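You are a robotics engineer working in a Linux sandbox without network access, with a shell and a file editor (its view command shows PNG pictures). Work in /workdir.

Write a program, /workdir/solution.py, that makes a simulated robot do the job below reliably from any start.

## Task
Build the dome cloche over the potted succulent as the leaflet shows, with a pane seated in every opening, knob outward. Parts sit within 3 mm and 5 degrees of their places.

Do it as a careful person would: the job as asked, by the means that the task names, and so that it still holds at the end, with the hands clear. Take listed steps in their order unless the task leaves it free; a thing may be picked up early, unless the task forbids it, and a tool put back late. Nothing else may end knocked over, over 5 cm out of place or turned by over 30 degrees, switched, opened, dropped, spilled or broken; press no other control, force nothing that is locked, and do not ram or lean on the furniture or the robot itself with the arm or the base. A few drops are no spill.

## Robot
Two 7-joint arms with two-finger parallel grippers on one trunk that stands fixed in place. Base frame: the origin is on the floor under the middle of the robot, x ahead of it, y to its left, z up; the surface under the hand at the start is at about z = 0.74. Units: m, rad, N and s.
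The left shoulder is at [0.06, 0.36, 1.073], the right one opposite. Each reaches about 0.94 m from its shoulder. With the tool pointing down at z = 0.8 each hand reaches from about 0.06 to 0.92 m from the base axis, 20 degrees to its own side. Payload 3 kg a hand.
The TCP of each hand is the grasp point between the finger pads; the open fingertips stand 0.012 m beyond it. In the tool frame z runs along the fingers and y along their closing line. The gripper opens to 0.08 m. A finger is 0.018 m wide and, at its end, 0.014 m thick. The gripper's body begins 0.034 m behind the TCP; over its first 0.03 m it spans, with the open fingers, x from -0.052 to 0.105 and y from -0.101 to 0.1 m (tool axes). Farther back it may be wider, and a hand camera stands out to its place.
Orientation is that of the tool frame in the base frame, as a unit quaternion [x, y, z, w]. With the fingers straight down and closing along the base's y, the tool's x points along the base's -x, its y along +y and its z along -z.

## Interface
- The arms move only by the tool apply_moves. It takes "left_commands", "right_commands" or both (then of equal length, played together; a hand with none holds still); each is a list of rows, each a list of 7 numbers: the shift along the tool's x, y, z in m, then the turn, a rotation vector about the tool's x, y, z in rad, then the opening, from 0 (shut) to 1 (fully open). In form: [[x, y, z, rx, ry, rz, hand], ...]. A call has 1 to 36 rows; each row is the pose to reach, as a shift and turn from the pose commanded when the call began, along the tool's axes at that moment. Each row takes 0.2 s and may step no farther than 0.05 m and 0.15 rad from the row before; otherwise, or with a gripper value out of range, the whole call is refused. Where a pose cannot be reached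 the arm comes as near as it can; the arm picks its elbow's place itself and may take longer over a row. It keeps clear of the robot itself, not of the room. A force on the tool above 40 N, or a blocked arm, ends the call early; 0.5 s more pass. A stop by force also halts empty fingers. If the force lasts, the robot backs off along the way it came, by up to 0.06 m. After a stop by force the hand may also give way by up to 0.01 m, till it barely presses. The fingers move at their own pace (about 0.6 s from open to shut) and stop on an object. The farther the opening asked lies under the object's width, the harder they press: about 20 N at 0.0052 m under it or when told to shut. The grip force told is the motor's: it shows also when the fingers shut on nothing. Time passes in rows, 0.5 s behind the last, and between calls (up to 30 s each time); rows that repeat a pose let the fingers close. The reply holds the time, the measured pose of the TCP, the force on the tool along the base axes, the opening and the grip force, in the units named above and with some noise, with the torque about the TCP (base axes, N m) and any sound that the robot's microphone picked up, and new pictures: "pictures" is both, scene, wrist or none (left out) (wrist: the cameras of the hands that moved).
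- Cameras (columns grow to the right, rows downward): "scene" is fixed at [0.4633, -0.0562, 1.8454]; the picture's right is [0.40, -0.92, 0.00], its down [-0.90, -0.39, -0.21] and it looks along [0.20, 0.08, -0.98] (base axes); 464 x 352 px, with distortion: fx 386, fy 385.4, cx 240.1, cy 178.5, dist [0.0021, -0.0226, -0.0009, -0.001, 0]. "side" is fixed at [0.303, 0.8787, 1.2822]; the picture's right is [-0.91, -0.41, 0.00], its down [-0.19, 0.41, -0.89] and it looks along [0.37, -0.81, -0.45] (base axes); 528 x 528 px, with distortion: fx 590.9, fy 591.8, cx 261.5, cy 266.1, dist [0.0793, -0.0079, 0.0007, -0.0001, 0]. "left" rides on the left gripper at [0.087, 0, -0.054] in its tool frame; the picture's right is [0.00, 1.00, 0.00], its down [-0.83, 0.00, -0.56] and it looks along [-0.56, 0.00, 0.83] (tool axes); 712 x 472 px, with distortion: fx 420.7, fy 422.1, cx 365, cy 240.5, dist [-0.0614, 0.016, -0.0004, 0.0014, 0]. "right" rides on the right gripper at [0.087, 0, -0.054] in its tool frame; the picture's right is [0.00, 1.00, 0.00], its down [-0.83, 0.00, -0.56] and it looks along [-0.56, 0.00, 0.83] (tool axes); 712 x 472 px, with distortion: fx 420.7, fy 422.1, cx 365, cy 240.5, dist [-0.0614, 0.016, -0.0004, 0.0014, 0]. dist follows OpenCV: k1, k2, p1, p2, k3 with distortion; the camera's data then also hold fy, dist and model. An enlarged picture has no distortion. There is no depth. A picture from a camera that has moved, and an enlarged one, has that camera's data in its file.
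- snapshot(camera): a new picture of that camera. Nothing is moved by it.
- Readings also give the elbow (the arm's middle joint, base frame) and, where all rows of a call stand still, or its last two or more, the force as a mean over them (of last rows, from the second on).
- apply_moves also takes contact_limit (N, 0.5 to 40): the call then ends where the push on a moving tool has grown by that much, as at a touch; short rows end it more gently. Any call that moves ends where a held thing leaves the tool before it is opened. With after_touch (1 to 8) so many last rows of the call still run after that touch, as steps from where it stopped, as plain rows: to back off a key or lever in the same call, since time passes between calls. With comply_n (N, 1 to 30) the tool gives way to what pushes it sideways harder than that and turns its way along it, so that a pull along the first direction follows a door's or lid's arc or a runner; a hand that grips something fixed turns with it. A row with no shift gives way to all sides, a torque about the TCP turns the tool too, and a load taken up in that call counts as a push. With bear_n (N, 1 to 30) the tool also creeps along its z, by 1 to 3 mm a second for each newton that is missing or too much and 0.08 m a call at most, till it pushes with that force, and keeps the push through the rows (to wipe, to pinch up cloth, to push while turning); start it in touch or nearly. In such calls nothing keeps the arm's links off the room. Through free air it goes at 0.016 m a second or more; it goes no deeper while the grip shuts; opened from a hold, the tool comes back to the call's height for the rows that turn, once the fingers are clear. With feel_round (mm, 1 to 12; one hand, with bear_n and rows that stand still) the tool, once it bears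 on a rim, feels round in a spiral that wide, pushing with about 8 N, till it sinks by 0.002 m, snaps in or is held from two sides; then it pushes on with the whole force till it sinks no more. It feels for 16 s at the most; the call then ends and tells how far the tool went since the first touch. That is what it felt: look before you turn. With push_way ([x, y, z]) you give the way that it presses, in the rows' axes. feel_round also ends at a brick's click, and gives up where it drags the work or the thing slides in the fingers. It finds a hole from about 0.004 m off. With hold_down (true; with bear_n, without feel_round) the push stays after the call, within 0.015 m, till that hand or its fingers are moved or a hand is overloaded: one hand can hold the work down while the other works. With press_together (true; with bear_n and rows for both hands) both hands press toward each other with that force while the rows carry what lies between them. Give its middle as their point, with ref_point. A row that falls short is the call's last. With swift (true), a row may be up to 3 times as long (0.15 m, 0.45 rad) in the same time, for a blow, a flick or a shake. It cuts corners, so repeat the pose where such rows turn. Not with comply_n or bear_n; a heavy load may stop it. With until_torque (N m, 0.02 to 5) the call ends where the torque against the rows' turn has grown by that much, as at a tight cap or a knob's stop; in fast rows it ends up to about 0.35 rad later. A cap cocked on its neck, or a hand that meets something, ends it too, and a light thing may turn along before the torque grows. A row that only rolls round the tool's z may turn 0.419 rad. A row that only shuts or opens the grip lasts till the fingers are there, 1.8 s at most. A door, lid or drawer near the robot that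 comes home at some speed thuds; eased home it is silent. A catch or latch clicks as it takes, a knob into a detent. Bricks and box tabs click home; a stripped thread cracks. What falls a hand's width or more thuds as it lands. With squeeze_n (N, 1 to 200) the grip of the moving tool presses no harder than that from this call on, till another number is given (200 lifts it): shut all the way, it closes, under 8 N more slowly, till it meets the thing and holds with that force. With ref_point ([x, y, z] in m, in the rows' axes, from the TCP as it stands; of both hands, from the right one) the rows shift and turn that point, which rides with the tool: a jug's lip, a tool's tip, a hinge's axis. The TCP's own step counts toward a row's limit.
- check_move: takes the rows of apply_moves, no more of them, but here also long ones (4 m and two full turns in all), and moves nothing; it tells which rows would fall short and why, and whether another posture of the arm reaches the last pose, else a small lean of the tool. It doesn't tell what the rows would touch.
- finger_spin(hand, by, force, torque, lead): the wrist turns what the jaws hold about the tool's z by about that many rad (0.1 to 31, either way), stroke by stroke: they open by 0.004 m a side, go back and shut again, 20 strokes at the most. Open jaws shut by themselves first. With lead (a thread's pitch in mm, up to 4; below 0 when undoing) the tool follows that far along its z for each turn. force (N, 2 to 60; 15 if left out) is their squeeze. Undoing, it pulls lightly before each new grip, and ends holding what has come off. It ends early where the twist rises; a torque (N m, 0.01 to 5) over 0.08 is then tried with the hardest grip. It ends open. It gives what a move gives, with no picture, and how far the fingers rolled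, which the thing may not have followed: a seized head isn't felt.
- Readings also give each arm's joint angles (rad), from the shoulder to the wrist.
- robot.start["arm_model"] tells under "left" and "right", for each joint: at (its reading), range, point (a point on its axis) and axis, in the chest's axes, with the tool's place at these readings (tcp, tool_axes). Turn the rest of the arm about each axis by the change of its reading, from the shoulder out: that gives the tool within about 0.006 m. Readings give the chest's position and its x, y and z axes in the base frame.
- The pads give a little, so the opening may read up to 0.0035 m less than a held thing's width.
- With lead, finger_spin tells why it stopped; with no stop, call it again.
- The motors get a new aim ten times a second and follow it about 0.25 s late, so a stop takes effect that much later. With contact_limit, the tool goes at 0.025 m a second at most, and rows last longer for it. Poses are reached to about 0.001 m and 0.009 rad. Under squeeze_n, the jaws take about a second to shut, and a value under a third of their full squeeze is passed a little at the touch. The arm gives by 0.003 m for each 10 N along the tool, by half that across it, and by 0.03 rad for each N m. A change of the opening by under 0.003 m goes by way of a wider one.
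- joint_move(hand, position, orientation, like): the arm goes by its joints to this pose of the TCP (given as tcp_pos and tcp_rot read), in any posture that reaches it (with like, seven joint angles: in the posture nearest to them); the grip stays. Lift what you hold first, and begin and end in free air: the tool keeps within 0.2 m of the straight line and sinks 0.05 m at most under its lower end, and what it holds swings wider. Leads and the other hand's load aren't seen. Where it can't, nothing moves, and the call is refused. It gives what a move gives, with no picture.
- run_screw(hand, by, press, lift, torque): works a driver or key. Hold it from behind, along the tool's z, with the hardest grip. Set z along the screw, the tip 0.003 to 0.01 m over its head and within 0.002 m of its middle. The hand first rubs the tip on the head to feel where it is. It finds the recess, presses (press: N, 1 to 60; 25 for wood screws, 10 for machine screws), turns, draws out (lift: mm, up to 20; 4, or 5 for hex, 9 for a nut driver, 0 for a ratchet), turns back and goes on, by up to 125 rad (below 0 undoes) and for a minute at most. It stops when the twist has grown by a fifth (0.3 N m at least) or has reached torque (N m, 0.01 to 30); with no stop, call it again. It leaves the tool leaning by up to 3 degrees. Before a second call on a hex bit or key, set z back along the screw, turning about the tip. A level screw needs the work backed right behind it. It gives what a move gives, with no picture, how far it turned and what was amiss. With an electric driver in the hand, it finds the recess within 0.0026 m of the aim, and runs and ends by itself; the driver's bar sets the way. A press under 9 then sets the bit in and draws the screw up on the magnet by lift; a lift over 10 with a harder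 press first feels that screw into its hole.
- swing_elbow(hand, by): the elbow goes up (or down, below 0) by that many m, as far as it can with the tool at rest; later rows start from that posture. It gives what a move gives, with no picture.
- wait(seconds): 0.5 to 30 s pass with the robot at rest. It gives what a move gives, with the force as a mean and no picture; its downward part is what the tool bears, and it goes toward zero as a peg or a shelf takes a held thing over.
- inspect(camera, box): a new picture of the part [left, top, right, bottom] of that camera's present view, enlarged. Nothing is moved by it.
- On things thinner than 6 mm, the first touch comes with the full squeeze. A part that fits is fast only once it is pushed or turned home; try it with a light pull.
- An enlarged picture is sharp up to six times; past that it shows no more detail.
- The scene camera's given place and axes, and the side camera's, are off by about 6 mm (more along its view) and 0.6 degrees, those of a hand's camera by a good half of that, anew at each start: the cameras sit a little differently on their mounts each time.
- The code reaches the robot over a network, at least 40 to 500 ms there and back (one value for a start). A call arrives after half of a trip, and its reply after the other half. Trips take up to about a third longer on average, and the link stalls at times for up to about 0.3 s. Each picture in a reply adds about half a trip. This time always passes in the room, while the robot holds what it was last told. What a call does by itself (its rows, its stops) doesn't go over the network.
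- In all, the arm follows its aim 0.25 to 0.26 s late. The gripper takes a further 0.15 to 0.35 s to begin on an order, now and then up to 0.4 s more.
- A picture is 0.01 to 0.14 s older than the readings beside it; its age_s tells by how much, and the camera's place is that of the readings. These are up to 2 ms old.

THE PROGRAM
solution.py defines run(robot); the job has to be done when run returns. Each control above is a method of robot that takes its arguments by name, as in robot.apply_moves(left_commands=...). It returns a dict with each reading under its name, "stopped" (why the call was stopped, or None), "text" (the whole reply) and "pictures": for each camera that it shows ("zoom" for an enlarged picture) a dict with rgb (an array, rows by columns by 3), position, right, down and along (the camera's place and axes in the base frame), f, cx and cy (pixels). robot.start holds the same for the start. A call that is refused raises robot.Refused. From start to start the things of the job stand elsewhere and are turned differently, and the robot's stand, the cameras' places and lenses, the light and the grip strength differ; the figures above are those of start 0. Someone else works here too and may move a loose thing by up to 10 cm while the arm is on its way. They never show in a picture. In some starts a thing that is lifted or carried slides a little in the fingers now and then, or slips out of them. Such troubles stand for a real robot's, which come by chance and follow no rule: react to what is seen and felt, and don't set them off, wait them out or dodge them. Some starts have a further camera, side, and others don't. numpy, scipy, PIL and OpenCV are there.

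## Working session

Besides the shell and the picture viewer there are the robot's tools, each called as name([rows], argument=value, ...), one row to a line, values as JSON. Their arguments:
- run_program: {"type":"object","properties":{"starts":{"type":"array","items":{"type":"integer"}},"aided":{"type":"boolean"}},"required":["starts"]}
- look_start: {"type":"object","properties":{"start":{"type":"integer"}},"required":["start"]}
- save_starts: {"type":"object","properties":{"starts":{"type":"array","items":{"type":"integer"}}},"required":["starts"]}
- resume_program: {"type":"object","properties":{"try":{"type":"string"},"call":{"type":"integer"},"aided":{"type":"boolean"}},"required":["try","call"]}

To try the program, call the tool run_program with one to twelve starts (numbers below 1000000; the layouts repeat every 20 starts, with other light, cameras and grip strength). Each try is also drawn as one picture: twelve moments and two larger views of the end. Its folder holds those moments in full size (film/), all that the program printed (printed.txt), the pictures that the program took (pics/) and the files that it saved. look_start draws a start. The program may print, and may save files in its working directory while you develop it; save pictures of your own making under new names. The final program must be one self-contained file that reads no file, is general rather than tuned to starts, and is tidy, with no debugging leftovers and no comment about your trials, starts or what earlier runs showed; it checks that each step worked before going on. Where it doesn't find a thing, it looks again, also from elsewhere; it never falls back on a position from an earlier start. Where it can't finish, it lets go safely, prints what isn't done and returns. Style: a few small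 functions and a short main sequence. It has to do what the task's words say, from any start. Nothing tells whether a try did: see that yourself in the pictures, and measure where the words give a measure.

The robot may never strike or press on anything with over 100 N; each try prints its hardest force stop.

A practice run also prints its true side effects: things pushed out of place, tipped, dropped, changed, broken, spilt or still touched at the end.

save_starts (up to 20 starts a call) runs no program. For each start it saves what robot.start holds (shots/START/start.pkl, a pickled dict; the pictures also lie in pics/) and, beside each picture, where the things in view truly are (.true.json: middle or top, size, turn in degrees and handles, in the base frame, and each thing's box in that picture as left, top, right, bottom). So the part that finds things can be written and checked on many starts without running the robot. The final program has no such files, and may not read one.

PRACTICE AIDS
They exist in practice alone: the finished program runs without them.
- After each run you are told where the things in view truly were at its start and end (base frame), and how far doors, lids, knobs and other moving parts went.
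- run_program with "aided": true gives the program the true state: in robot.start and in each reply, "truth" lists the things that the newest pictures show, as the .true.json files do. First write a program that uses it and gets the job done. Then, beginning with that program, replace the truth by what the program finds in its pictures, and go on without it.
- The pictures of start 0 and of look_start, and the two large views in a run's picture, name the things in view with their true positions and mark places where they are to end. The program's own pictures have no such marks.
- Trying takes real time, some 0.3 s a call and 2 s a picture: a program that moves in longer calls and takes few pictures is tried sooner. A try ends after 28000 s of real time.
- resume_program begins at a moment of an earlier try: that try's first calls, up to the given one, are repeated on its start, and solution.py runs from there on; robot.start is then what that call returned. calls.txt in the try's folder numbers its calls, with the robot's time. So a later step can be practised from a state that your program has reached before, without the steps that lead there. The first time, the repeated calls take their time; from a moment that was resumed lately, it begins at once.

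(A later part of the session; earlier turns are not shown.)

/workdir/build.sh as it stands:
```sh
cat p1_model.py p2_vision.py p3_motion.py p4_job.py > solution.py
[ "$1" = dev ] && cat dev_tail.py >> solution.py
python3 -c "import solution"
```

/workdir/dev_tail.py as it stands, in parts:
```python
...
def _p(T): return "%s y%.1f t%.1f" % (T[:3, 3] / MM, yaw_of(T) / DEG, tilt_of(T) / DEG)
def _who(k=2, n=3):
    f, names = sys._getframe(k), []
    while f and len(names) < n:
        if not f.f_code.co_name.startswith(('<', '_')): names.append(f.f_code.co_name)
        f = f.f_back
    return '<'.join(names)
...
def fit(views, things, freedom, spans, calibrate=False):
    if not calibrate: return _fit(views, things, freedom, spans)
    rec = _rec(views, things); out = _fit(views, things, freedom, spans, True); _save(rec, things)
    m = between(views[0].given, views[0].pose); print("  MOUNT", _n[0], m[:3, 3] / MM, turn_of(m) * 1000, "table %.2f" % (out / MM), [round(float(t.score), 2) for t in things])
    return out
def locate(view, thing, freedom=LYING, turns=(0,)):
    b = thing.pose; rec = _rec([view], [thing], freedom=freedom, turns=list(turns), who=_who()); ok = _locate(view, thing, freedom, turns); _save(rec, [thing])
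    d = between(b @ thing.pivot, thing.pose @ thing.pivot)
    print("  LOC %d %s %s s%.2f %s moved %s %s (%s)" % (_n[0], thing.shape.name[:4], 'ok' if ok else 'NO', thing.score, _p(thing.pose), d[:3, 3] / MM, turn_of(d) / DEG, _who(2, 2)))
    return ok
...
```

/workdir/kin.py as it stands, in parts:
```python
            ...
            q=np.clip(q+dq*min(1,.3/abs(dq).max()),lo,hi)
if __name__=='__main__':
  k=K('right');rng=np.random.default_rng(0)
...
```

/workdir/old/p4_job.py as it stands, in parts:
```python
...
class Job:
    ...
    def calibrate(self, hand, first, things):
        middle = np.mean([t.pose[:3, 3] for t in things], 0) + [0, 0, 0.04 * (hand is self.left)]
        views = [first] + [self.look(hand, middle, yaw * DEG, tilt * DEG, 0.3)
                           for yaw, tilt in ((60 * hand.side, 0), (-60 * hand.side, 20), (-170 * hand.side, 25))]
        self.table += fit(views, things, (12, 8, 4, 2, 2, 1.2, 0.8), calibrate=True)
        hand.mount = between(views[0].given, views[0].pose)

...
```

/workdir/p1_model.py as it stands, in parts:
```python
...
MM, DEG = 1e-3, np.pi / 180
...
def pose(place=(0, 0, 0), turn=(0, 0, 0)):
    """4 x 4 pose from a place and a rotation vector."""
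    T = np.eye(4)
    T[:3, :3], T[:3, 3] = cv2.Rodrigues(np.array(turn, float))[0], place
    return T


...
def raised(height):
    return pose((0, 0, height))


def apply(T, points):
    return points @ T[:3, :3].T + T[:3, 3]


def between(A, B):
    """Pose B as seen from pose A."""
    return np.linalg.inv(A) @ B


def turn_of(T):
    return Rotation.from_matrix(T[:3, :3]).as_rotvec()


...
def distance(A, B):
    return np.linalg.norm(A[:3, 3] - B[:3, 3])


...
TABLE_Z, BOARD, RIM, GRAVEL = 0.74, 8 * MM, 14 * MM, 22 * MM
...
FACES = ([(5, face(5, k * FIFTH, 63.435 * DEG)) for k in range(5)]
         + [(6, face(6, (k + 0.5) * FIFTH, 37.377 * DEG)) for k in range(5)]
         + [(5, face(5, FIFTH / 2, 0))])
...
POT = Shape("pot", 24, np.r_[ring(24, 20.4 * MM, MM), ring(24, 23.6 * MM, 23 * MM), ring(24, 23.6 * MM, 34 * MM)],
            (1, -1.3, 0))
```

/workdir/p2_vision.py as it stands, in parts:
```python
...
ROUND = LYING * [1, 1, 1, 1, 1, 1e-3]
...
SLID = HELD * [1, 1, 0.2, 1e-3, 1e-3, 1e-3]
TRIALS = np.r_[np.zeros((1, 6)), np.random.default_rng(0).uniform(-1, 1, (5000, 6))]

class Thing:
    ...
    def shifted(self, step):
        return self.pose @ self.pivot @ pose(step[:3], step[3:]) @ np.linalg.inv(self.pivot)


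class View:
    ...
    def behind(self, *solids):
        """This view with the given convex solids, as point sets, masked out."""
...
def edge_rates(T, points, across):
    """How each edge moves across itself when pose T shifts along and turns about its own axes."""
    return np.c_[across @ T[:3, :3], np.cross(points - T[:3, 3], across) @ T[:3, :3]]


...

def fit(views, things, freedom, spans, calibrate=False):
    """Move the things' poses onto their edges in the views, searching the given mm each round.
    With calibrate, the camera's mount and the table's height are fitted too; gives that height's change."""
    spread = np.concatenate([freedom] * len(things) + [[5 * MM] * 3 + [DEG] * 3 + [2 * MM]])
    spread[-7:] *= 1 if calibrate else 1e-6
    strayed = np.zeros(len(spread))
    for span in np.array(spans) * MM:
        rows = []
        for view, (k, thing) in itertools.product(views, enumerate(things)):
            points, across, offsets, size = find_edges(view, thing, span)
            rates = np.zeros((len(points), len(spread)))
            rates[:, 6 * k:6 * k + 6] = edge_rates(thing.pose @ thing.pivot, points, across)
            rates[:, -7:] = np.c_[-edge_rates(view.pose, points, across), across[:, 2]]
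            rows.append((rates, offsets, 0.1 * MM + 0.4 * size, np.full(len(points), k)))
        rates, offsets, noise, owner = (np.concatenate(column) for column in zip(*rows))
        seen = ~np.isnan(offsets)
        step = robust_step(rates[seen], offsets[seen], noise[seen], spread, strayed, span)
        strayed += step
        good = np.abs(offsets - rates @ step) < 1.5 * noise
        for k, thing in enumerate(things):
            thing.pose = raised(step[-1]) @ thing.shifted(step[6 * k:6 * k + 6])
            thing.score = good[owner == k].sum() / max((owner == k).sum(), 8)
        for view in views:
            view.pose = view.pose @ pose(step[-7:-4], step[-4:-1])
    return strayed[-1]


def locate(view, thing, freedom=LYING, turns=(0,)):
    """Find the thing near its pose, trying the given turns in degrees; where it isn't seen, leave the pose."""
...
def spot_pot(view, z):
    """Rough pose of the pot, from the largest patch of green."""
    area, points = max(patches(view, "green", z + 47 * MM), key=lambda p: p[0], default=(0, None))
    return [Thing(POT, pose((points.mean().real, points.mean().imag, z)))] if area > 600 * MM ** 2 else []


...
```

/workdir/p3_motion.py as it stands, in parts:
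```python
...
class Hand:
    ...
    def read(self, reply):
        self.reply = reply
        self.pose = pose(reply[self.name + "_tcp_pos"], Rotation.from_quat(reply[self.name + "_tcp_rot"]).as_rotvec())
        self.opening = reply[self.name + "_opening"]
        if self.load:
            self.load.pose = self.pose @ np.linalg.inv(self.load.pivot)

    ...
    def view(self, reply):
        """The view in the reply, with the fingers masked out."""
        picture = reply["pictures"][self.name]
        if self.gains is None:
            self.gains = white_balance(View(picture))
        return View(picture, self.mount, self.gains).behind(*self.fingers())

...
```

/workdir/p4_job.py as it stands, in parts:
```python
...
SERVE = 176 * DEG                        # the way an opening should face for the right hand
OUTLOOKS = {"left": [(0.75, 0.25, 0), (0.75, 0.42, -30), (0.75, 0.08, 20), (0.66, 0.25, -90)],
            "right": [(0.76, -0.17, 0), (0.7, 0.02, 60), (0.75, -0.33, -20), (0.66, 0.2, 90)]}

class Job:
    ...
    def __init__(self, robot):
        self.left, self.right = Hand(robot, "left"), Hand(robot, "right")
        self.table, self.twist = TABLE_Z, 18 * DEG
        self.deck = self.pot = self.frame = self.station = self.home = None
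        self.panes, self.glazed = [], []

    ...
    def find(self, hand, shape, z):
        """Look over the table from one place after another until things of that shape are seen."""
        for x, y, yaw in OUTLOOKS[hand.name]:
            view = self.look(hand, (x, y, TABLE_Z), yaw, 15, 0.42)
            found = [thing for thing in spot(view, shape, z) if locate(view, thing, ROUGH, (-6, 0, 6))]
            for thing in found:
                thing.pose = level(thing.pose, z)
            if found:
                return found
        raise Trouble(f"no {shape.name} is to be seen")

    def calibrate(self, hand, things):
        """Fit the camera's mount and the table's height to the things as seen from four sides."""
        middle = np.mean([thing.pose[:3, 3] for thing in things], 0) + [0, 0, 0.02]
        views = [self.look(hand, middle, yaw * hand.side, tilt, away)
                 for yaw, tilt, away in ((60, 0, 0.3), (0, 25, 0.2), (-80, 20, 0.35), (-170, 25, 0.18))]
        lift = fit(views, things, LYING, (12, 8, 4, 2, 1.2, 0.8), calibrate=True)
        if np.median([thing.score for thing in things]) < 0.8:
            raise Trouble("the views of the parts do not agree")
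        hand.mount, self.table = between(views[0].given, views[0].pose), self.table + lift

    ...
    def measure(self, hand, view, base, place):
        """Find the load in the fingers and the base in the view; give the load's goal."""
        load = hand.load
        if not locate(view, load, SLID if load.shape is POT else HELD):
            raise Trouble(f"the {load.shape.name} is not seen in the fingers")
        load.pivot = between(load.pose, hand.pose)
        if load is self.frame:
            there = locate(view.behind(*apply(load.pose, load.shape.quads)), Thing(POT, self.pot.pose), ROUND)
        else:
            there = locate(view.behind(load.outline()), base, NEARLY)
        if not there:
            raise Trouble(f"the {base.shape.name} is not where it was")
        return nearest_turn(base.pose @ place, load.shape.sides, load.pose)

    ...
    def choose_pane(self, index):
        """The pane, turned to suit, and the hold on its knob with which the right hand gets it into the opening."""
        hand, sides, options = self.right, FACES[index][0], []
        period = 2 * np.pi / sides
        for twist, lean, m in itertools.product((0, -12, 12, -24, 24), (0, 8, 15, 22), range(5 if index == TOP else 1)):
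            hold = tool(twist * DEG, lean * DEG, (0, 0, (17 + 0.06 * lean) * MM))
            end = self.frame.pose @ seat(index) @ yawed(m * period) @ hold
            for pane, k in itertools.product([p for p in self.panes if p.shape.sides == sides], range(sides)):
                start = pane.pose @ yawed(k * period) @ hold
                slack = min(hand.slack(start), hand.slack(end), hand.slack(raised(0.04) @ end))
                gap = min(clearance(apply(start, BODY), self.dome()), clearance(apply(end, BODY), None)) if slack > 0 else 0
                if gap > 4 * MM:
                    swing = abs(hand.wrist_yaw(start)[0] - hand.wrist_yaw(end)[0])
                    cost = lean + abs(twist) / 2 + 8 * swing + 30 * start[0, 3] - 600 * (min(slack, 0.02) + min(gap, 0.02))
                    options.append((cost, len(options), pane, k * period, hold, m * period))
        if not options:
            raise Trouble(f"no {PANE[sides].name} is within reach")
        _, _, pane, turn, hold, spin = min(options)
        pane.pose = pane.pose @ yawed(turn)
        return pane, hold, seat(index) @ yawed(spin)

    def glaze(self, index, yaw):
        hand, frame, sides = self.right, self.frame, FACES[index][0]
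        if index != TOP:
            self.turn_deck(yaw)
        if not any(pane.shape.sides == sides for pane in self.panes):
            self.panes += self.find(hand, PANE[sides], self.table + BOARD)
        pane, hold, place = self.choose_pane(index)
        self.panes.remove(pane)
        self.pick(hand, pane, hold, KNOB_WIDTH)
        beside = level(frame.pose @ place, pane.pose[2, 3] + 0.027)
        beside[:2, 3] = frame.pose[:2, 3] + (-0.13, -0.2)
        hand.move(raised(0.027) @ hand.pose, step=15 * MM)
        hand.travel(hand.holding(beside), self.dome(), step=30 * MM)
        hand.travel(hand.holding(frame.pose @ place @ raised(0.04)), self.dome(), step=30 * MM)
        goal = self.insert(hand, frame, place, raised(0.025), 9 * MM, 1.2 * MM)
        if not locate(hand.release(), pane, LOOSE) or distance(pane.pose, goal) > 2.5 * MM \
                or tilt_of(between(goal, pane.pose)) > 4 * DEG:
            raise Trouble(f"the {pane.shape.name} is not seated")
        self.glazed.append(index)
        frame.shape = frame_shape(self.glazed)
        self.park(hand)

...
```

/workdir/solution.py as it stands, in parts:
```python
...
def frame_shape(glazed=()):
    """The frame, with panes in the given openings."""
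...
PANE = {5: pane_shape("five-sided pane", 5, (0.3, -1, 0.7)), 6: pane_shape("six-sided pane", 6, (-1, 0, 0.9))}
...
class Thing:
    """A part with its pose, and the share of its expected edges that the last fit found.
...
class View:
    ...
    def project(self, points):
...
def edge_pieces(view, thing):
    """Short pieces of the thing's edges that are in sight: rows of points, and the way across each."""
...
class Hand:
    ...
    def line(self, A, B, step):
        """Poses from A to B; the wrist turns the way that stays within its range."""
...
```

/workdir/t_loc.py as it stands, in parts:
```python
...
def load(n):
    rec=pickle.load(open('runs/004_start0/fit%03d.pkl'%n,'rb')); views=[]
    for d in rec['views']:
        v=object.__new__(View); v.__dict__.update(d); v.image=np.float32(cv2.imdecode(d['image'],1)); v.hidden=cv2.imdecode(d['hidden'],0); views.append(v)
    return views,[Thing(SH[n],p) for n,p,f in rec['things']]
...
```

```bash
cd /workdir && cut -c1-260 runs/005_start0/printed.txt | head -70
```

```text
t2 l move<travel<look n6 [ 681.3  249.1 1061.9] y-0.2 t14.9 e[ 0.6 -0.9  0.2] op80.0/0 F[ 0.2 -0.3 -0.3] M0.03 q[0.1 0.4 0.  1.5 0.  1.5 0.2] 
  LOC 1 deck ok s0.98 [759.6 128.5 739.1] y7.1 t0.0 moved [ 1.7  0.3 -0.9] [-0.   0.   1.1] (find<survey)
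t6 l move<travel<look n12 [720.6  58.4 954.8] y60.1 t0.3 e[-1.4 -1.2 -0.7] op80.0/0 F[0.8 0.2 0.4] M0.01 q[ 0.5  0.7 -0.1  1.4  0.   1.1  1.5] 
t10 l move<travel<look n12 [753.6 128.5 872.3] y0.1 t9.9 e[0.  0.  1.9] op80.0/0 F[-0.7 -1.2 -0.2] M0.03 q[ 0.2  0.9  0.1  1.2 -0.   1.2  0.3] 
t13 l move<travel<look n14 [ 756.2  150.8 1019.9] y-80.0 t20.3 e[ 0.4  0.5 -1. ] op80.0/0 F[-0.4 -0.2 -0.1] M0.04 q[ 0.3  0.8  0.2  1.  -0.4  1.6 -0.9] 
t18 l move<travel<look n15 [732.6 123.5 851.6] y-170.1 t25.0 e[-0.4  0.2  0.2] op80.0/0 F[ 0.4  0.2 -0.2] M0.03 q[ 0.1  0.7  0.3  1.8 -0.9  0.5 -1.9] 
  MOUNT 2 [-3.4  3.1  0.5] [-0.2 -0.4 -5. ] table -0.92 [1.0]
t23 l move<travel<park n21 [619.7 419.8 948.9] y-44.9 t0.2 e[ 0.1 -0.4  1.1] op80.0/0 F[ 0.1 -0.2 -0.4] M0.02 q[-0.2  0.2  0.1  2.1 -0.   0.8 -0.9] 
t25 r move<travel<look n8 [ 693.  -169.9 1061. ] y0.2 t14.9 e[-1.3  0.1  0.7] op80.1/0 F[ 0.7 -0.3  0. ] M0.02 q[0.2 0.5 0.1 1.3 0.  1.6 0.3] 
  LOC 3 five ok s1.00 [ 730.6 -100.7  750.2] y16.5 t0.0 moved [-0.9 -0.3  3.1] [-0.  -0.  -0.2] (find<survey)
  LOC 4 five ok s1.00 [ 809.4 -107.2  750.4] y13.5 t0.0 moved [-1.4 -0.2  3.3] [0.  0.  0.2] (find<survey)
  LOC 5 five ok s1.00 [ 644.3 -183.   752. ] y7.3 t0.0 moved [-0.3  0.2  4.9] [0.  0.  0.4] (find<survey)
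  LOC 6 five ok s1.00 [ 723.2 -189.5  750.7] y13.2 t0.0 moved [-0.8  0.6  3.6] [-0.   0.   0.2] (find<survey)
  LOC 7 five ok s1.00 [ 881.2 -202.5  750.3] y7.2 t0.0 moved [-1.9  0.6  3.2] [-0.  -0.   0.2] (find<survey)
  LOC 8 five ok s1.00 [ 794.8 -284.9  751.1] y20.3 t0.0 moved [-1.   1.8  4. ] [ 0.  -0.   0.8] (find<survey)
t27 r move<travel<look n3 [ 691.5 -170.5 1062.2] y-0.3 t14.9 e[ 0.5 -0.5 -0.1] op80.1/0 F[-1.  -0.3  0.3] M0.06 q[0.2 0.5 0.1 1.3 0.  1.6 0.3] 
  LOC 9 six- ok s1.00 [651.7 -94.2 752.1] y2.1 t0.0 moved [ 2.3 -2.4  5. ] [ 0. -0. -1.] (find<survey)
  LOC 10 six- ok s1.00 [ 801.6 -195.5  751.6] y-1.7 t0.0 moved [-2.1  0.3  4.5] [-0.   0.   0.2] (find<survey)
  LOC 11 six- ok s1.00 [ 637.  -270.8  753. ] y-10.7 t0.0 moved [-0.6  1.8  5.9] [-0.   0.  -0.2] (find<survey)
  LOC 12 six- ok s1.00 [ 715.5 -277.4  752.7] y2.3 t0.0 moved [-1.3  2.   5.7] [ 0. -0.  0.] (find<survey)
  LOC 13 six- ok s1.00 [ 873.2 -290.7  751.6] y-4.7 t0.0 moved [-3.2  1.3  4.5] [-0.  -0.   0.3] (find<survey)
t31 r move<travel<look n12 [ 708.9 -129.5  960.7] y-59.7 t0.2 e[ 0.3 -1.5  0.5] op80.1/0 F[0.1 0.3 0. ] M0.04 q[ 0.4  0.5 -0.1  1.6  0.   1.   1.4] 
t34 r move<travel<look n12 [ 755.3 -199.   881.5] y-0.1 t15.2 e[ 0.2  0.7 -0.2] op80.1/0 F[ 0.8 -0.8 -0.6] M0.03 q[ 0.1  0.9  0.1  1.1 -0.   1.4  0.2] 
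t38 r move<travel<look n13 [ 746.5 -222.3 1026.4] y80.0 t19.9 e[ 0.7  0.6 -0.3] op80.1/0 F[ 0.6  0.4 -0.1] M0.05 q[ 0.1  0.6  0.2  1.3 -0.4  1.4 -1. ] 
t42 r move<travel<look n15 [ 725.3 -195.   859.5] y169.9 t24.9 e[ 1.1 -0.1  0. ] op80.1/0 F[ 0.3 -0.4  0.7] M0.07 q[-0.1  0.6  0.3  1.9 -1.   0.4 -2. ] 
  MOUNT 14 [-1.5 -2.   0.1] [0.2 1.2 4.3] table 3.05 [1.0, 1.0, 1.0, 0.95, 1.0, 1.0, 1.0, 1.0, 1.0, 1.0, 1.0]
t49 r move<travel<look n26 [ 691.  -170.7 1061.9] y0.2 t14.8 e[ 0.9 -0.7  0.3] op80.1/0 F[ 0.4 -0.5 -0.3] M0.03 q[0.2 0.5 0.1 1.3 0.  1.6 0.3] 
  LOC 15 pot ok s0.63 [ 887.5 -114.9  748.6] y-2.3 t0.0 moved [ 1.8  0.5 -1.6] [-0.  -0.  -2.3] (find<place_pot)
t56 r move<travel<pick n30 [ 851.3 -124.3  845.3] y-164.9 t30.0 e[-0.3 -0.3  0.7] op65.1/0 F[0.5 0.5 0.4] M0.02 q[-0.1  1.1  0.5  1.3 -0.9  0.4 -2.6] 
  LOC 16 pot ok s0.96 [ 886.4 -114.7  750.1] y0.0 t0.0 moved [-1.1  0.2 -0. ] [0. 0. 0.] (pick<place_pot)
t58 r move<pick<place_pot n6 [ 886.  -115.6  781.1] y-165.1 t30.0 e[-0.5  0.8 -0.3] op65.1/0 F[-0.7  0.2  0. ] M0.04 q[ 0.   1.4  0.5  0.9 -0.8  0.5 -2.8] 
t60 r grip<pick<place_pot n2 [ 886.  -115.6  781.3] y-165.1 t30.0 e[ 0.1 -0.  -0.2] op46.3/20 F[0.2 0.5 0.1] M0.07 q[ 0.   1.4  0.5  0.9 -0.8  0.5 -2.8] 
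t62 r move<place_pot<run n3 [ 886.3 -115.3  809.3] y-165.1 t30.0 e[ 0.3 -0.2  0.2] op46.3/20 F[-0.6  0.7 -0.6] M0.01 q[-0.   1.3  0.5  0.9 -0.8  0.5 -2.8] 
t65 r move<insert<place_pot n13 [770.8  69.3 806.1] y-157.5 t30.0 e[ 0.3 -0.2  0.3] op46.3/20 F[-0.8  0.8 -0.5] M0.03 q[ 0.2  1.2  0.4  1.2 -0.9  0.4 -2.4] 
  LOC 17 pot ok s0.73 [771.3  69.1 775.8] y7.5 t0.2 moved [ 0.3  1.1 -0.9] [ 0. -0.  0.] (measure<insert)
  LOC 18 deck ok s0.83 [764.3 124.4 739.4] y7.1 t0.2 moved [ 0.7 -0.1  0.4] [ 0.2  0.1 -0.3] (measure<insert)
  ERR [  0.1 -55.7  22.6] [-0.4 -0.2  0.4]
t67 r move<settle<insert n4 [764.4 124.4 798.7] y-158.3 t29.8 e[0.3 0.1 0.2] op46.3/20 F[ 0.4 -0.3  0.1] M0.02 q[ 0.3  1.3  0.5  1.  -0.9  0.5 -2.5] 
t70 r press<insert<place_pot n16 [764.  124.3 791.2] y-158.3 t29.7 e[  5.7   0.  -10. ] op46.3/20 F[-0.3 -0.1 -0.7] M0.04 q[ 0.3  1.3  0.4  1.  -0.9  0.5 -2.5] stopped in row 8 (right hand): TOUCH
t71 r move<insert<place_pot n3 [763.9 124.8 799. ] y-158.1 t30.2 e[ 0.2 -0.5 -0.2] op46.3/20 F[ 0.3 -0.1 -0.3] M0.02 q[ 0.4  1.3  0.4  1.  -0.9  0.5 -2.4] 
t73 r move<insert<place_pot n5 [770.2  68.9 805.2] y-158.3 t29.8 e[-0.9  0.6 -0.2] op45.9/19 F[ 0.3 -0.3 -0.7] M0.04 q[ 0.2  1.2  0.4  1.2 -0.9  0.4 -2.4] 
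  LOC 19 pot ok s0.82 [770.6  69.5 776.1] y7.0 t0.5 moved [ 0.9 -0.4 -0.8] [0. 0. 0.] (measure<insert)
  LOC 20 deck ok s1.00 [763.2 123.8 741.2] y7.2 t0.5 moved [-1.2 -0.5  1.8] [ 0.2 -0.3  0.1] (measure<insert)
  ERR [  0.7 -54.5  21.2] [ 0.   0.5 -0.2]
t75 r move<settle<insert n4 [762.2 123.4 799. ] y-158.1 t30.2 e[-0.2 -0.5  0.3] op45.9/19 F[ 1.  -0.3  0.1] M0.03 q[ 0.3  1.3  0.4  1.  -0.9  0.5 -2.4] 
t79 r press<insert<place_pot n16 [763.  123.4 787.7] y-157.7 t30.2 e[ 4.2 -0.2 -6. ] op45.9/19 F[ 1.  -0.1 -0.1] M0.05 q[ 0.4  1.3  0.4  1.  -0.9  0.5 -2.4] stopped in row 13 (right hand): TOUCH
t80 r release<place_pot<run n2 [763.  123.3 787.6] y-157.8 t30.2 e[-0.1  0.1  0.1] op55.7/0 F[0.  0.1 0.6] M0.02 q[ 0.3  1.3  0.4  1.  -0.9  0.5 -2.5] 
t82 r move<release<place_pot n7 [728.3 108.3 852.3] y-157.8 t30.4 e[-0.1 -0.2  0.1] op55.7/0 F[-0.7  0.1 -0.1] M0.02 q[ 0.3  1.   0.4  1.3 -0.9  0.5 -2.3] 
  LOC 21 pot ok s0.96 [763.3 124.1 755.2] y7.2 t0.5 moved [ 0.1  0.5 -0. ] [ 0. -0.  0.] (place_pot<run)
t86 r move<travel<park n12 [ 619.8 -240.   950.3] y150.0 t0.2 e[-0.2  0.1 -0.3] op55.7/0 F[-0.4  0.3 -0.1] M0.01 q[-0.3  0.3  0.6  2.1 -0.2  0.8 -2.3] 
t89 l move<travel<look n10 [ 682.5  249.8 1062.3] y-0.2 t15.2 e[-0.5 -0.2 -0.5] op80.0/0 F[-0.3 -0.6 -0.2] M0.07 q[ 0.   0.4  0.2  1.4 -0.   1.5  0.2] 
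  LOC 22 fram ok s0.59 [739.5 385.8 738.5] y17.7 t0.0 moved [ 5.2 -1.9 -3.6] [ 0.   0.  -0.3] (find<place_frame)
t93 l move<travel<pick n9 [756.3 410.6 911.9] y-36.0 t0.3 e[1.2 0.5 0.7] op31.3/0 F[0.1 0.2 0.3] M0.02 q[-0.2  0.6  0.2  1.6 -0.1  0.9 -0.6] 
  LOC 23 fram ok s0.51 [740.8 387.7 742.1] y18.9 t0.0 moved [ 1.9  1.5 -0. ] [ 0.  -0.   1.2] (pick<place_frame)
t96 l move<pick<place_frame n6 [758.3 411.1 837.4] y-35.2 t0.4 e[-0.9 -0.3  0.2] op31.3/0 F[-0.3  0.   0.2] M0.04 q[-0.2  0.8  0.1  1.6 -0.1  0.8 -0.6] 
t97 l grip<pick<place_frame n2 [758.3 411.1 837.4] y-35.3 t0.4 e[-0. -0.  0.] op12.0/20 F[ 0.4 -0.5  0.2] M0.07 q[-0.2  0.8  0.1  1.6 -0.1  0.8 -0.6] 
t102 l move<place_frame<run n20 [784.5 142.4 921.3] y-47.2 t0.5 e[ 0.3 -0.1 -0.6] op12.0/20 F[-0.2  0.7 -1. ] M0.09 q[ 0.1  0.8  0.2  1.2 -0.2  1.1 -0.4] 
t104 l move<insert<place_frame n4 [785.  142.2 887.3] y-46.7 t0.9 e[-0.1  0.3 -1.6] op12.0/20 F[-0.1  0.7 -0.6] M0.04 q[ 0.1  0.9  0.2  1.2 -0.2  1.1 -0.4] 
  LOC 24 fram ok s0.82 [764.8 122.6 788.7] y7.5 t0.5 moved [-1.9  0.6  3.2] [ 0.3  0.2 -0. ] (measure<insert)
  LOC 25 pot NO s0.37 [763.3 124.1 755.2] y7.2 t0.5 moved [0. 0. 0.] [-0.  0. -0.] (measure<insert)
Traceback (most recent call last):
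  File "solution.py", line 919, in run
    try: _run(robot)
         ~~~~^^^^^^^
  File "solution.py", line 867, in run
    job.place_frame()
    ~~~~~~~~~~~~~~~^^
  File "solution.py", line 781, in place_frame
    goal = self.insert(hand, self.deck, place, raised(0.035), 14 * MM, 2.5 * MM)
  File "solution.py", line 729, in insert
```

```bash
cd /workdir && python3 - <<'E'
import json, glob, pickle, numpy as np
for n in range(20):
    t=json.load(open(glob.glob(f'shots/{n}/pics/*scene.true.json')[0]))['things']
    s=pickle.load(open(f'shots/{n}/start.pkl','rb'))
    print(n,[x['foot_top_z'][0] for x in t if x['name'] in('cloche deck','dome frame','potted succulent')], s['chest position'], s['left_tcp_pos'], s['right_tcp_pos'], s['arm_model']['right']['point'][0], list(s['pictures']))
E
cat > ov.py <<'E'
"""ov.py out.png cols scale run/fitNNN.pkl ... : overlay before (red) / after (green)"""
import sys, pickle, numpy as np, cv2
import solution as S
SH={s.name:s for s in (S.FRAME,S.DECK,S.POT,*S.PANE.values())}
def load(fn):
    rec=pickle.load(open(fn,'rb')); views=[]
    for d in rec['views']:
        v=object.__new__(S.View); v.__dict__.update(d); v.image=np.float32(cv2.imdecode(d['image'],1)); v.hidden=cv2.imdecode(d['hidden'],0); views.append(v)
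    things=[]
    for n,p,piv,gl in rec['things']:
        t=S.Thing(S.frame_shape(gl) if n=='frame' else SH[n],p); t.pivot=piv; things.append(t)
    return rec,views,things
def draw(im,v,t,col,k=1):
    pts,_=S.edge_pieces(v,t)
    for p in v.project(pts) if len(pts) else []:
        cv2.line(im,tuple(np.int32(((p[0]+.5)*k-.5)*16)),tuple(np.int32(((p[-1]+.5)*k-.5)*16)),col,1,cv2.LINE_AA,4)
def base(v,k=1):
    im=np.uint8(np.clip(v.image,0,255)).copy(); 
    im=cv2.resize(im,None,fx=k,fy=k,interpolation=cv2.INTER_CUBIC if k>1 else cv2.INTER_AREA)
    c,_=cv2.findContours(cv2.resize(v.hidden,None,fx=k,fy=k),cv2.RETR_LIST,cv2.CHAIN_APPROX_SIMPLE); cv2.drawContours(im,c,-1,(255,255,0),1)
    return im
def sheet(ims,cols,out):
    h=max(i.shape[0] for i in ims); w=max(i.shape[1] for i in ims); rows=-(-len(ims)//cols)
    o=np.zeros((rows*h,cols*w,3),np.uint8)
    for n,i in enumerate(ims): o[n//cols*h:n//cols*h+i.shape[0],n%cols*w:n%cols*w+i.shape[1]]=i
    cv2.imwrite(out,o[...,::-1])
def files(args):
    import glob
    for a in args:
        r,ns=a.split(':'); d=glob.glob('runs/%03d_*'%int(r))[0]
        for n in ns.split(','): yield d+'/fit%03d.pkl'%int(n)
if __name__=='__main__':
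    out,cols,k=sys.argv[1],int(sys.argv[2]),float(sys.argv[3]); ims=[]
    for fn in files(sys.argv[4:]):
        rec,views,things=load(fn); v=views[-1]; im=base(v,k)
        for t,a in zip(things,rec['after']):
            if t.shape.edges is None: draw(im,v,t,(255,0,0),k)
            t.pose=a; draw(im,v,t,(0,255,0),k)
        cv2.putText(im,fn[5:8]+':'+fn[-7:-4]+' %.2f'%rec['score'][0],(5,18),0,.6,(255,255,255),2); ims.append(im)
    sheet(ims,cols,out)
E
python3 ov.py v/a.png 2 0.9 5:17,25
```

```text
0 [0.74, 0.74, 0.748] [-0.0, -0.0002, 1.0729] [0.6583, 0.1398, 0.9872] [0.5627, -0.3405, 1.0254] [0.06, -0.36, 0.0] ['scene', 'right', 'left', 'side']
1 [0.74, 0.74, 0.748] [0.0001, -0.0001, 1.0729] [0.516, 0.1583, 1.0393] [0.5405, -0.3704, 0.9906] [0.06, -0.36, 0.0] ['scene', 'right', 'left', 'side']
2 [0.74, 0.74, 0.748] [-0.0001, 0.0001, 1.0731] [0.6202, 0.1837, 0.9902] [0.5413, -0.3466, 0.9827] [0.06, -0.36, 0.0] ['scene', 'right', 'left', 'side']
3 [0.74, 0.74, 0.748] [-0.0001, 0.0001, 1.0729] [0.6325, 0.1108, 1.0635] [0.6087, -0.3154, 1.0025] [0.06, -0.36, 0.0] ['scene', 'right', 'left', 'side']
4 [0.74, 0.74, 0.748] [0.0001, 0.0, 1.0731] [0.5244, 0.1974, 1.088] [0.504, -0.3223, 1.0335] [0.06, -0.36, 0.0] ['scene', 'right', 'left', 'side']
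5 [0.74, 0.74, 0.748] [0.0001, 0.0001, 1.073] [0.618, 0.1217, 1.0407] [0.6036, -0.2838, 1.0544] [0.06, -0.36, 0.0] ['scene', 'right', 'left', 'side']
6 [0.74, 0.74, 0.748] [0.0, 0.0001, 1.0729] [0.6138, 0.183, 1.0891] [0.5138, -0.3087, 0.9934] [0.06, -0.36, 0.0] ['scene', 'right', 'left', 'side']
7 [0.74, 0.74, 0.748] [-0.0001, 0.0001, 1.0731] [0.5296, 0.1584, 1.0202] [0.5432, -0.3213, 1.0549] [0.06, -0.36, 0.0] ['scene', 'right', 'left', 'side']
8 [0.74, 0.74, 0.748] [-0.0001, 0.0002, 1.0729] [0.6201, 0.2015, 1.0869] [0.4618, -0.2666, 1.0004] [0.06, -0.36, 0.0] ['scene', 'right', 'left', 'side']
9 [0.74, 0.74, 0.748] [-0.0, -0.0, 1.0729] [0.5939, 0.1283, 1.0601] [0.5019, -0.3358, 1.0397] [0.06, -0.36, 0.0] ['scene', 'right', 'left', 'side']
10 [0.74, 0.74, 0.748] [0.0001, -0.0002, 1.073] [0.6658, 0.1225, 1.0825] [0.5642, -0.3971, 1.0156] [0.06, -0.36, 0.0] ['scene', 'right', 'left', 'side']
11 [0.74, 0.74, 0.748] [-0.0003, 0.0001, 1.0729] [0.6877, 0.1258, 1.0717] [0.4482, -0.2937, 1.0156] [0.06, -0.36, 0.0] ['scene', 'right', 'left', 'side']
12 [0.74, 0.74, 0.748] [0.0, 0.0001, 1.0729] [0.5844, 0.1481, 1.0631] [0.5435, -0.3955, 1.023] [0.06, -0.36, 0.0] ['scene', 'right', 'left', 'side']
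13 [0.74, 0.74, 0.748] [-0.0001, -0.0001, 1.073] [0.496, 0.1422, 1.0675] [0.4902, -0.3746, 1.0669] [0.06, -0.36, 0.0] ['scene', 'right', 'left', 'side']
14 [0.74, 0.74, 0.748] [-0.0001, 0.0, 1.0729] [0.6514, 0.1711, 1.0512] [0.5157, -0.2954, 1.0607] [0.06, -0.36, 0.0] ['scene', 'right', 'left', 'side']
15 [0.74, 0.74, 0.748] [-0.0, -0.0001, 1.073] [0.5613, 0.1449, 0.9856] [0.5341, -0.3628, 1.0629] [0.06, -0.36, 0.0] ['scene', 'right', 'left', 'side']
16 [0.74, 0.74, 0.748] [0.0001, -0.0, 1.073] [0.5932, 0.1223, 1.051] [0.5607, -0.3597, 1.029] [0.06, -0.36, 0.0] ['scene', 'right', 'left', 'side']
17 [0.74, 0.74, 0.748] [-0.0, -0.0002, 1.073] [0.5316, 0.1209, 1.0458] [0.4747, -0.2688, 1.0771] [0.06, -0.36, 0.0] ['scene', 'right', 'left', 'side']
18 [0.74, 0.74, 0.748] [-0.0001, 0.0, 1.0732] [0.6094, 0.1836, 1.0364] [0.4654, -0.3254, 1.0595] [0.06, -0.36, 0.0] ['scene', 'right', 'left', 'side']
19 [0.74, 0.74, 0.748] [0.0001, -0.0001, 1.073] [0.5225, 0.1879, 0.9946] [0.5676, -0.3447, 1.03] [0.06, -0.36, 0.0] ['scene', 'right', 'left', 'side']
```

View /workdir/v/a.png

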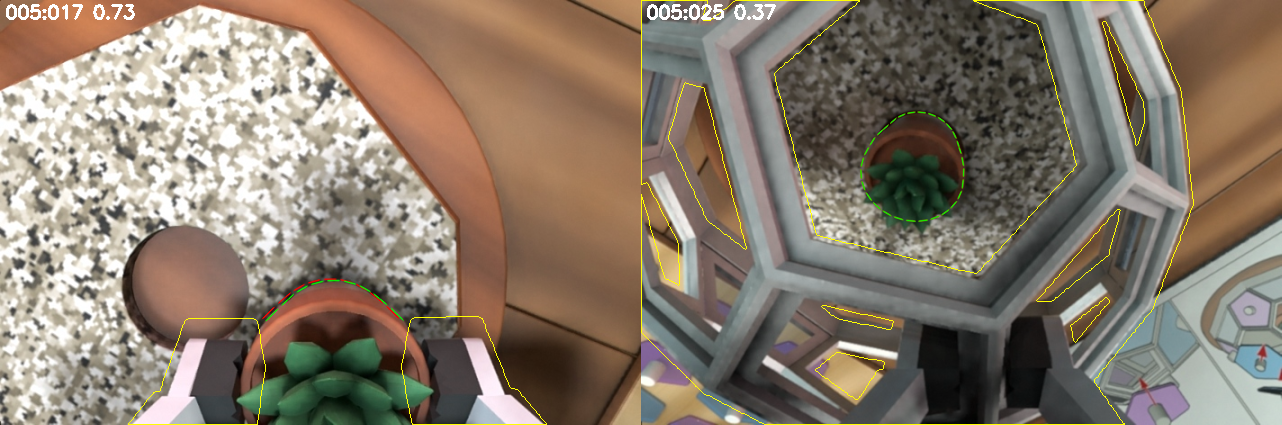

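```bash
cd /workdir && python3 - <<'E'
import re
s=open('p2_vision.py').read()
s=s.replace('''    With calibrate, the camera's mount and the table's height are fitted too; gives that height's change."""
    spread = np.concatenate([freedom] * len(things) + [[5 * MM] * 3 + [DEG] * 3 + [2 * MM]])
    spread[-7:] *= 1 if calibrate else 1e-6
''','''    With calibrate, the camera's place on its mount is fitted too."""
    spread = np.concatenate([freedom] * len(things) + [MOUNT * (1 if calibrate else 1e-6)])
''')
s=s.replace("rates[:, -7:] = np.c_[-edge_rates(view.pose, points, across), across[:, 2]]","rates[:, -6:] = -edge_rates(view.pose, points, across)")
s=s.replace("thing.pose = raised(step[-1]) @ thing.shifted(step[6 * k:6 * k + 6])","thing.pose = thing.shifted(step[6 * k:6 * k + 6])")
s=s.replace('''pose(step[-7:-4], step[-4:-1])
    return strayed[-1]
''','''pose(step[-6:-3], step[-3:])
''')
s=s.replace("TRIALS = np","MOUNT = np.array([3 * MM, 3 * MM, 3 * MM, 0.2 * DEG, 0.2 * DEG, 0.05 * DEG])\nTRIALS = np")
open('p2_vision.py','w').write(s)
s=open('p4_job.py').read()
s=s.replace("self.table, self.twist = TABLE_Z, 18 * DEG","self.twist = 18 * DEG").replace("self.table","TABLE_Z")
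s=s.replace("self.panes, self.glazed = [], []","self.glazed = []")
s=s.replace('''OUTLOOKS = {"left": [(0.75, 0.25, 0), (0.75, 0.42, -30), (0.75, 0.08, 20), (0.66, 0.25, -90)],
            "right": [(0.76, -0.17, 0), (0.7, 0.02, 60), (0.75, -0.33, -20), (0.66, 0.2, 90)]}''','''OUTLOOKS = {"left": [(0.75, 0.25, 0), (0.75, 0.42, -60), (0.75, 0.08, -90), (0.66, 0.25, -160)],
            "right": [(0.74, -0.18, 175), (0.7, 0.02, 150), (0.75, -0.33, 120), (0.66, 0.2, 170)]}''')
s=s.replace("yaw, 15, 0.42)","yaw, 25, 0.42)")
s=s.replace("lift = fit(views","fit(views").replace("hand.mount, TABLE_Z = between(views[0].given, views[0].pose), TABLE_Z + lift","hand.mount = between(views[0].given, views[0].pose)")
s=s.replace("Fit the camera's mount and the table's height to","Fit the camera's place on its mount to")
s=s.replace('''        self.panes = self.find(self.right, PANE[5], TABLE_Z + BOARD) + self.find(self.right, PANE[6], TABLE_Z + BOARD)
        self.calibrate(self.right, self.panes)
''','''        self.calibrate(self.right, self.find(self.right, PANE[5], TABLE_Z + BOARD))
''')
s=s.replace("((60, 0, 0.3), (0, 25, 0.2), (-80, 20, 0.35), (-170, 25, 0.18))]","((0, 10, 0.35), (-60, 25, 0.2), (-120, 5, 0.3), (-175, 30, 0.18))]")
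s=s.replace("there = locate(view.behind(*apply(load.pose, load.shape.quads)), Thing(POT, self.pot.pose), ROUND)","there = any(distance(pot.pose, base.pose @ place) < 10 * MM for pot in spot_pot(view, TABLE_Z + RIM))")
s=s.replace('''        hand, sides, options = self.right, FACES[index][0], []
''','''        hand, sides, options = self.right, FACES[index][0], []
        panes = self.find(hand, PANE[sides], TABLE_Z + BOARD)
''')
s=s.replace("itertools.product([p for p in self.panes if p.shape.sides == sides], range(sides))","itertools.product(panes, range(sides))")
s=s.replace('''        if not any(pane.shape.sides == sides for pane in self.panes):
            self.panes += self.find(hand, PANE[sides], TABLE_Z + BOARD)
''','').replace("        self.panes.remove(pane)\n","")
s=s.replace("hand, frame, sides = self.right, self.frame, FACES[index][0]","hand, frame = self.right, self.frame")
open('p4_job.py','w').write(s)
s=open('dev_tail.py').read()
s=s.replace('"table %.2f" % (out / MM), ','').replace("turn_of(m) * 1000,","turn_of(m) * 1000, _p(things[0].pose),")
s=s.replace('''    print("  LOC %d''','''    if not (ok and 'find' in _who(2, 1) and thing.shape in PANE.values() and thing.score > .9): print("  LOC %d''')
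open('dev_tail.py','w').write(s)
E
sh build.sh dev
```

```text
(no output)
```

run_program(starts=[0], aided=true)

```text
start 0: the program ran to its end; ended at 235 s after 97 calls; force stops 0; side effects: cloche pane0 is still touched; picture: runs/006_start0/film.png
truly, at the start (base frame, m): cloche deck middle [0.763, 0.124, 0.751], turned -101.0 degrees; dome frame middle [0.74, 0.389, 0.792], turned -91.0 degrees; potted succulent middle [0.886, -0.114, 0.776], turned 85.0 degrees; five-sided pane middle [0.721, -0.192, 0.757], turned 85.0 degrees; six-sided pane middle [0.65, -0.094, 0.757], turned 122.0 degrees; six-sided pane middle [0.635, -0.272, 0.757], turned 109.0 degrees; six-sided pane middle [0.8, -0.196, 0.757], turned 118.0 degrees; six-sided pane middle [0.871, -0.292, 0.757], turned 115.0 degrees; six-sided pane middle [0.714, -0.278, 0.757], turned 122.0 degrees; five-sided pane middle [0.642, -0.186, 0.757], turned 79.0 degrees; five-sided pane middle [0.729, -0.104, 0.757], turned 88.0 degrees; five-sided pane middle [0.807, -0.11, 0.757], turned 85.0 degrees; five-sided pane middle [0.793, -0.288, 0.757], turned 92.0 degrees; five-sided pane middle [0.878, -0.206, 0.757], turned 79.0 degrees; dome pane board middle [0.761, -0.193, 0.744], turned -95.0 degrees; cloche leaflet middle [1.064, 0.054, 0.873], turned -91.0 degrees
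truly, at the end (base frame, m): cloche deck middle [0.767, 0.126, 0.751], turned -3.0 degrees; dome frame middle [0.765, 0.125, 0.806], turned -3.0 degrees; potted succulent middle [0.767, 0.125, 0.782], turned -166.0 degrees; five-sided pane middle [0.662, 0.128, 0.8], turned 92.0 degrees; six-sided pane middle [0.65, -0.094, 0.757], turned 122.0 degrees; six-sided pane middle [0.635, -0.272, 0.757], turned 109.0 degrees; six-sided pane middle [0.8, -0.196, 0.757], turned 118.0 degrees; six-sided pane middle [0.871, -0.292, 0.757], turned 115.0 degrees; six-sided pane middle [0.714, -0.278, 0.757], turned 122.0 degrees; five-sided pane middle [0.735, 0.031, 0.8], turned 167.0 degrees; five-sided pane middle [0.729, -0.104, 0.757], turned 88.0 degrees; five-sided pane middle [0.807, -0.11, 0.757], turned 85.0 degrees; five-sided pane middle [0.793, -0.288, 0.757], turned 92.0 degrees; five-sided pane middle [0.878, -0.206, 0.757], turned 79.0 degrees; dome pane board middle [0.761, -0.193, 0.744], turned -95.0 degrees; cloche leaflet middle [1.064, 0.054, 0.873], turned -91.0 degrees
13.1/20 F[0.8 0.9 2.3] M0.09 q[ 1.6  1.4 -1.1  1.5 -0.5  0.2 -1.2] stopped in row 2 (right hand): TOUCH
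  LOC 51 five ok s0.75 [667.8 131.4 802.3] y177.0 t63.4 moved [ 0.9 -0.  -0.9] [ 1.2 -0.3  0.7] (measure<insert)
  LOC 52 fram ok s0.77 [768.1 125.1 754. ] y104.9 t0.3 moved [-0.5 -0.1 -0.1] [ 0.1 -0.   0.1] (measure<insert)
  ERR [-1.7 -0.7 11. ] [-1.1 -0.1 -0.8]
t226 r move<insert<glaze n2 [655.6 131.2 802.8] y178.2 t68.7 e[ 1.7 -0.4 -2.3] op13.1/20 F[-1.7  0.8 11.2] M0.18 q[ 1.6  1.4 -1.1  1.5 -0.5  0.3 -1.3] 
t228 r move<insert<glaze n3 [643.7 129.6 802.9] y178.3 t68.6 e[-4.   0.9  2.8] op13.0/20 F[-0.5  0.1  0.4] M0.04 q[ 1.6  1.4 -1.1  1.6 -0.5  0.3 -1.2] 
  LOC 53 five ok s0.75 [655.4 129.8 802.7] y176.7 t63.7 moved [ 0.2  0.1 -0.1] [-0.1  0.1  0.4] (measure<insert)
  LOC 54 fram ok s0.80 [767.4 124.5 754.1] y105.5 t0.4 moved [-0.4  0.8  0.1] [-0.   0.   0.6] (measure<insert)
  ERR [ 3.2 -0.1 21.5] [ 0.8  0.1 -0.6]
t230 r move<settle<insert n2 [654.6 130.  801.1] y-179.9 t68.2 e[ 0.3 -1.  -2.1] op13.1/20 F[-3.6  0.1  3.4] M0.14 q[ 1.6  1.4 -1.1  1.5 -0.5  0.2 -1.3] 
t231 r move<settle<insert n2 [654.5 129.7 800.9] y179.6 t68.3 e[ 0.  -0.7 -2.1] op13.1/20 F[-7.3  1.2  2.1] M0.23 q[ 1.6  1.4 -1.1  1.6 -0.5  0.2 -1.3] 
t232 r move<settle<insert n2 [654.8 129.6 800.7] y179.6 t68.5 e[-0.  -0.6 -1.7] op13.1/20 F[-10.    0.2   5.3] M0.34 q[ 1.6  1.4 -1.1  1.5 -0.5  0.2 -1.2] 
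t233 r press<insert<glaze n13 [654.9 129.8 800.6] y179.7 t68.4 e[  0.9   0.4 -14.5] op13.1/21 F[-1.1  0.4  0.2] M0.05 q[ 1.6  1.4 -1.1  1.6 -0.5  0.2 -1.2] stopped in row 2 (right hand): TOUCH
  LOC 55 five ok s0.75 [666.6 130.1 799.7] y177.7 t62.5 moved [-0.5  0.1  0.2] [-0.1 -0.9  0.1] (measure<insert)
  LOC 56 fram ok s0.81 [768.7 125.  753.9] y105.1 t0.3 moved [ 0.2 -1.4 -0.1] [ 0.  -0.1 -0.4] (measure<insert)
  ERR [ 1.4  0.3 11.4] [-0.6 -1.   0.1]
t235 r move<insert<glaze n2 [654.9 131.  801. ] y179.4 t69.0 e[-0.6 -0.5 -2.8] op13.1/20 F[-6.1 -1.7  3.5] M0.23 q[ 1.6  1.4 -1.1  1.5 -0.5  0.3 -1.2] 
Traceback (most recent call last):
  File "solution.py", line 915, in run
    try: _run(robot)
         ~~~~^^^^^^^
  File "solution.py", line 865, in run
    job.glaze(index, yaw)
    ~~~~~~~~~^^^^^^^^^^^^
  File "solution.py", line 840, in glaze
    goal = self.insert(hand, frame, place, raised(0.025), 9 * MM, 1.2 * MM)
  File "solution.py", line 736, in insert
    raise Trouble(f"the {hand.load.shape.name} does not go in")
<run_path>.Trouble: the five-sided pane does not go in
END
```

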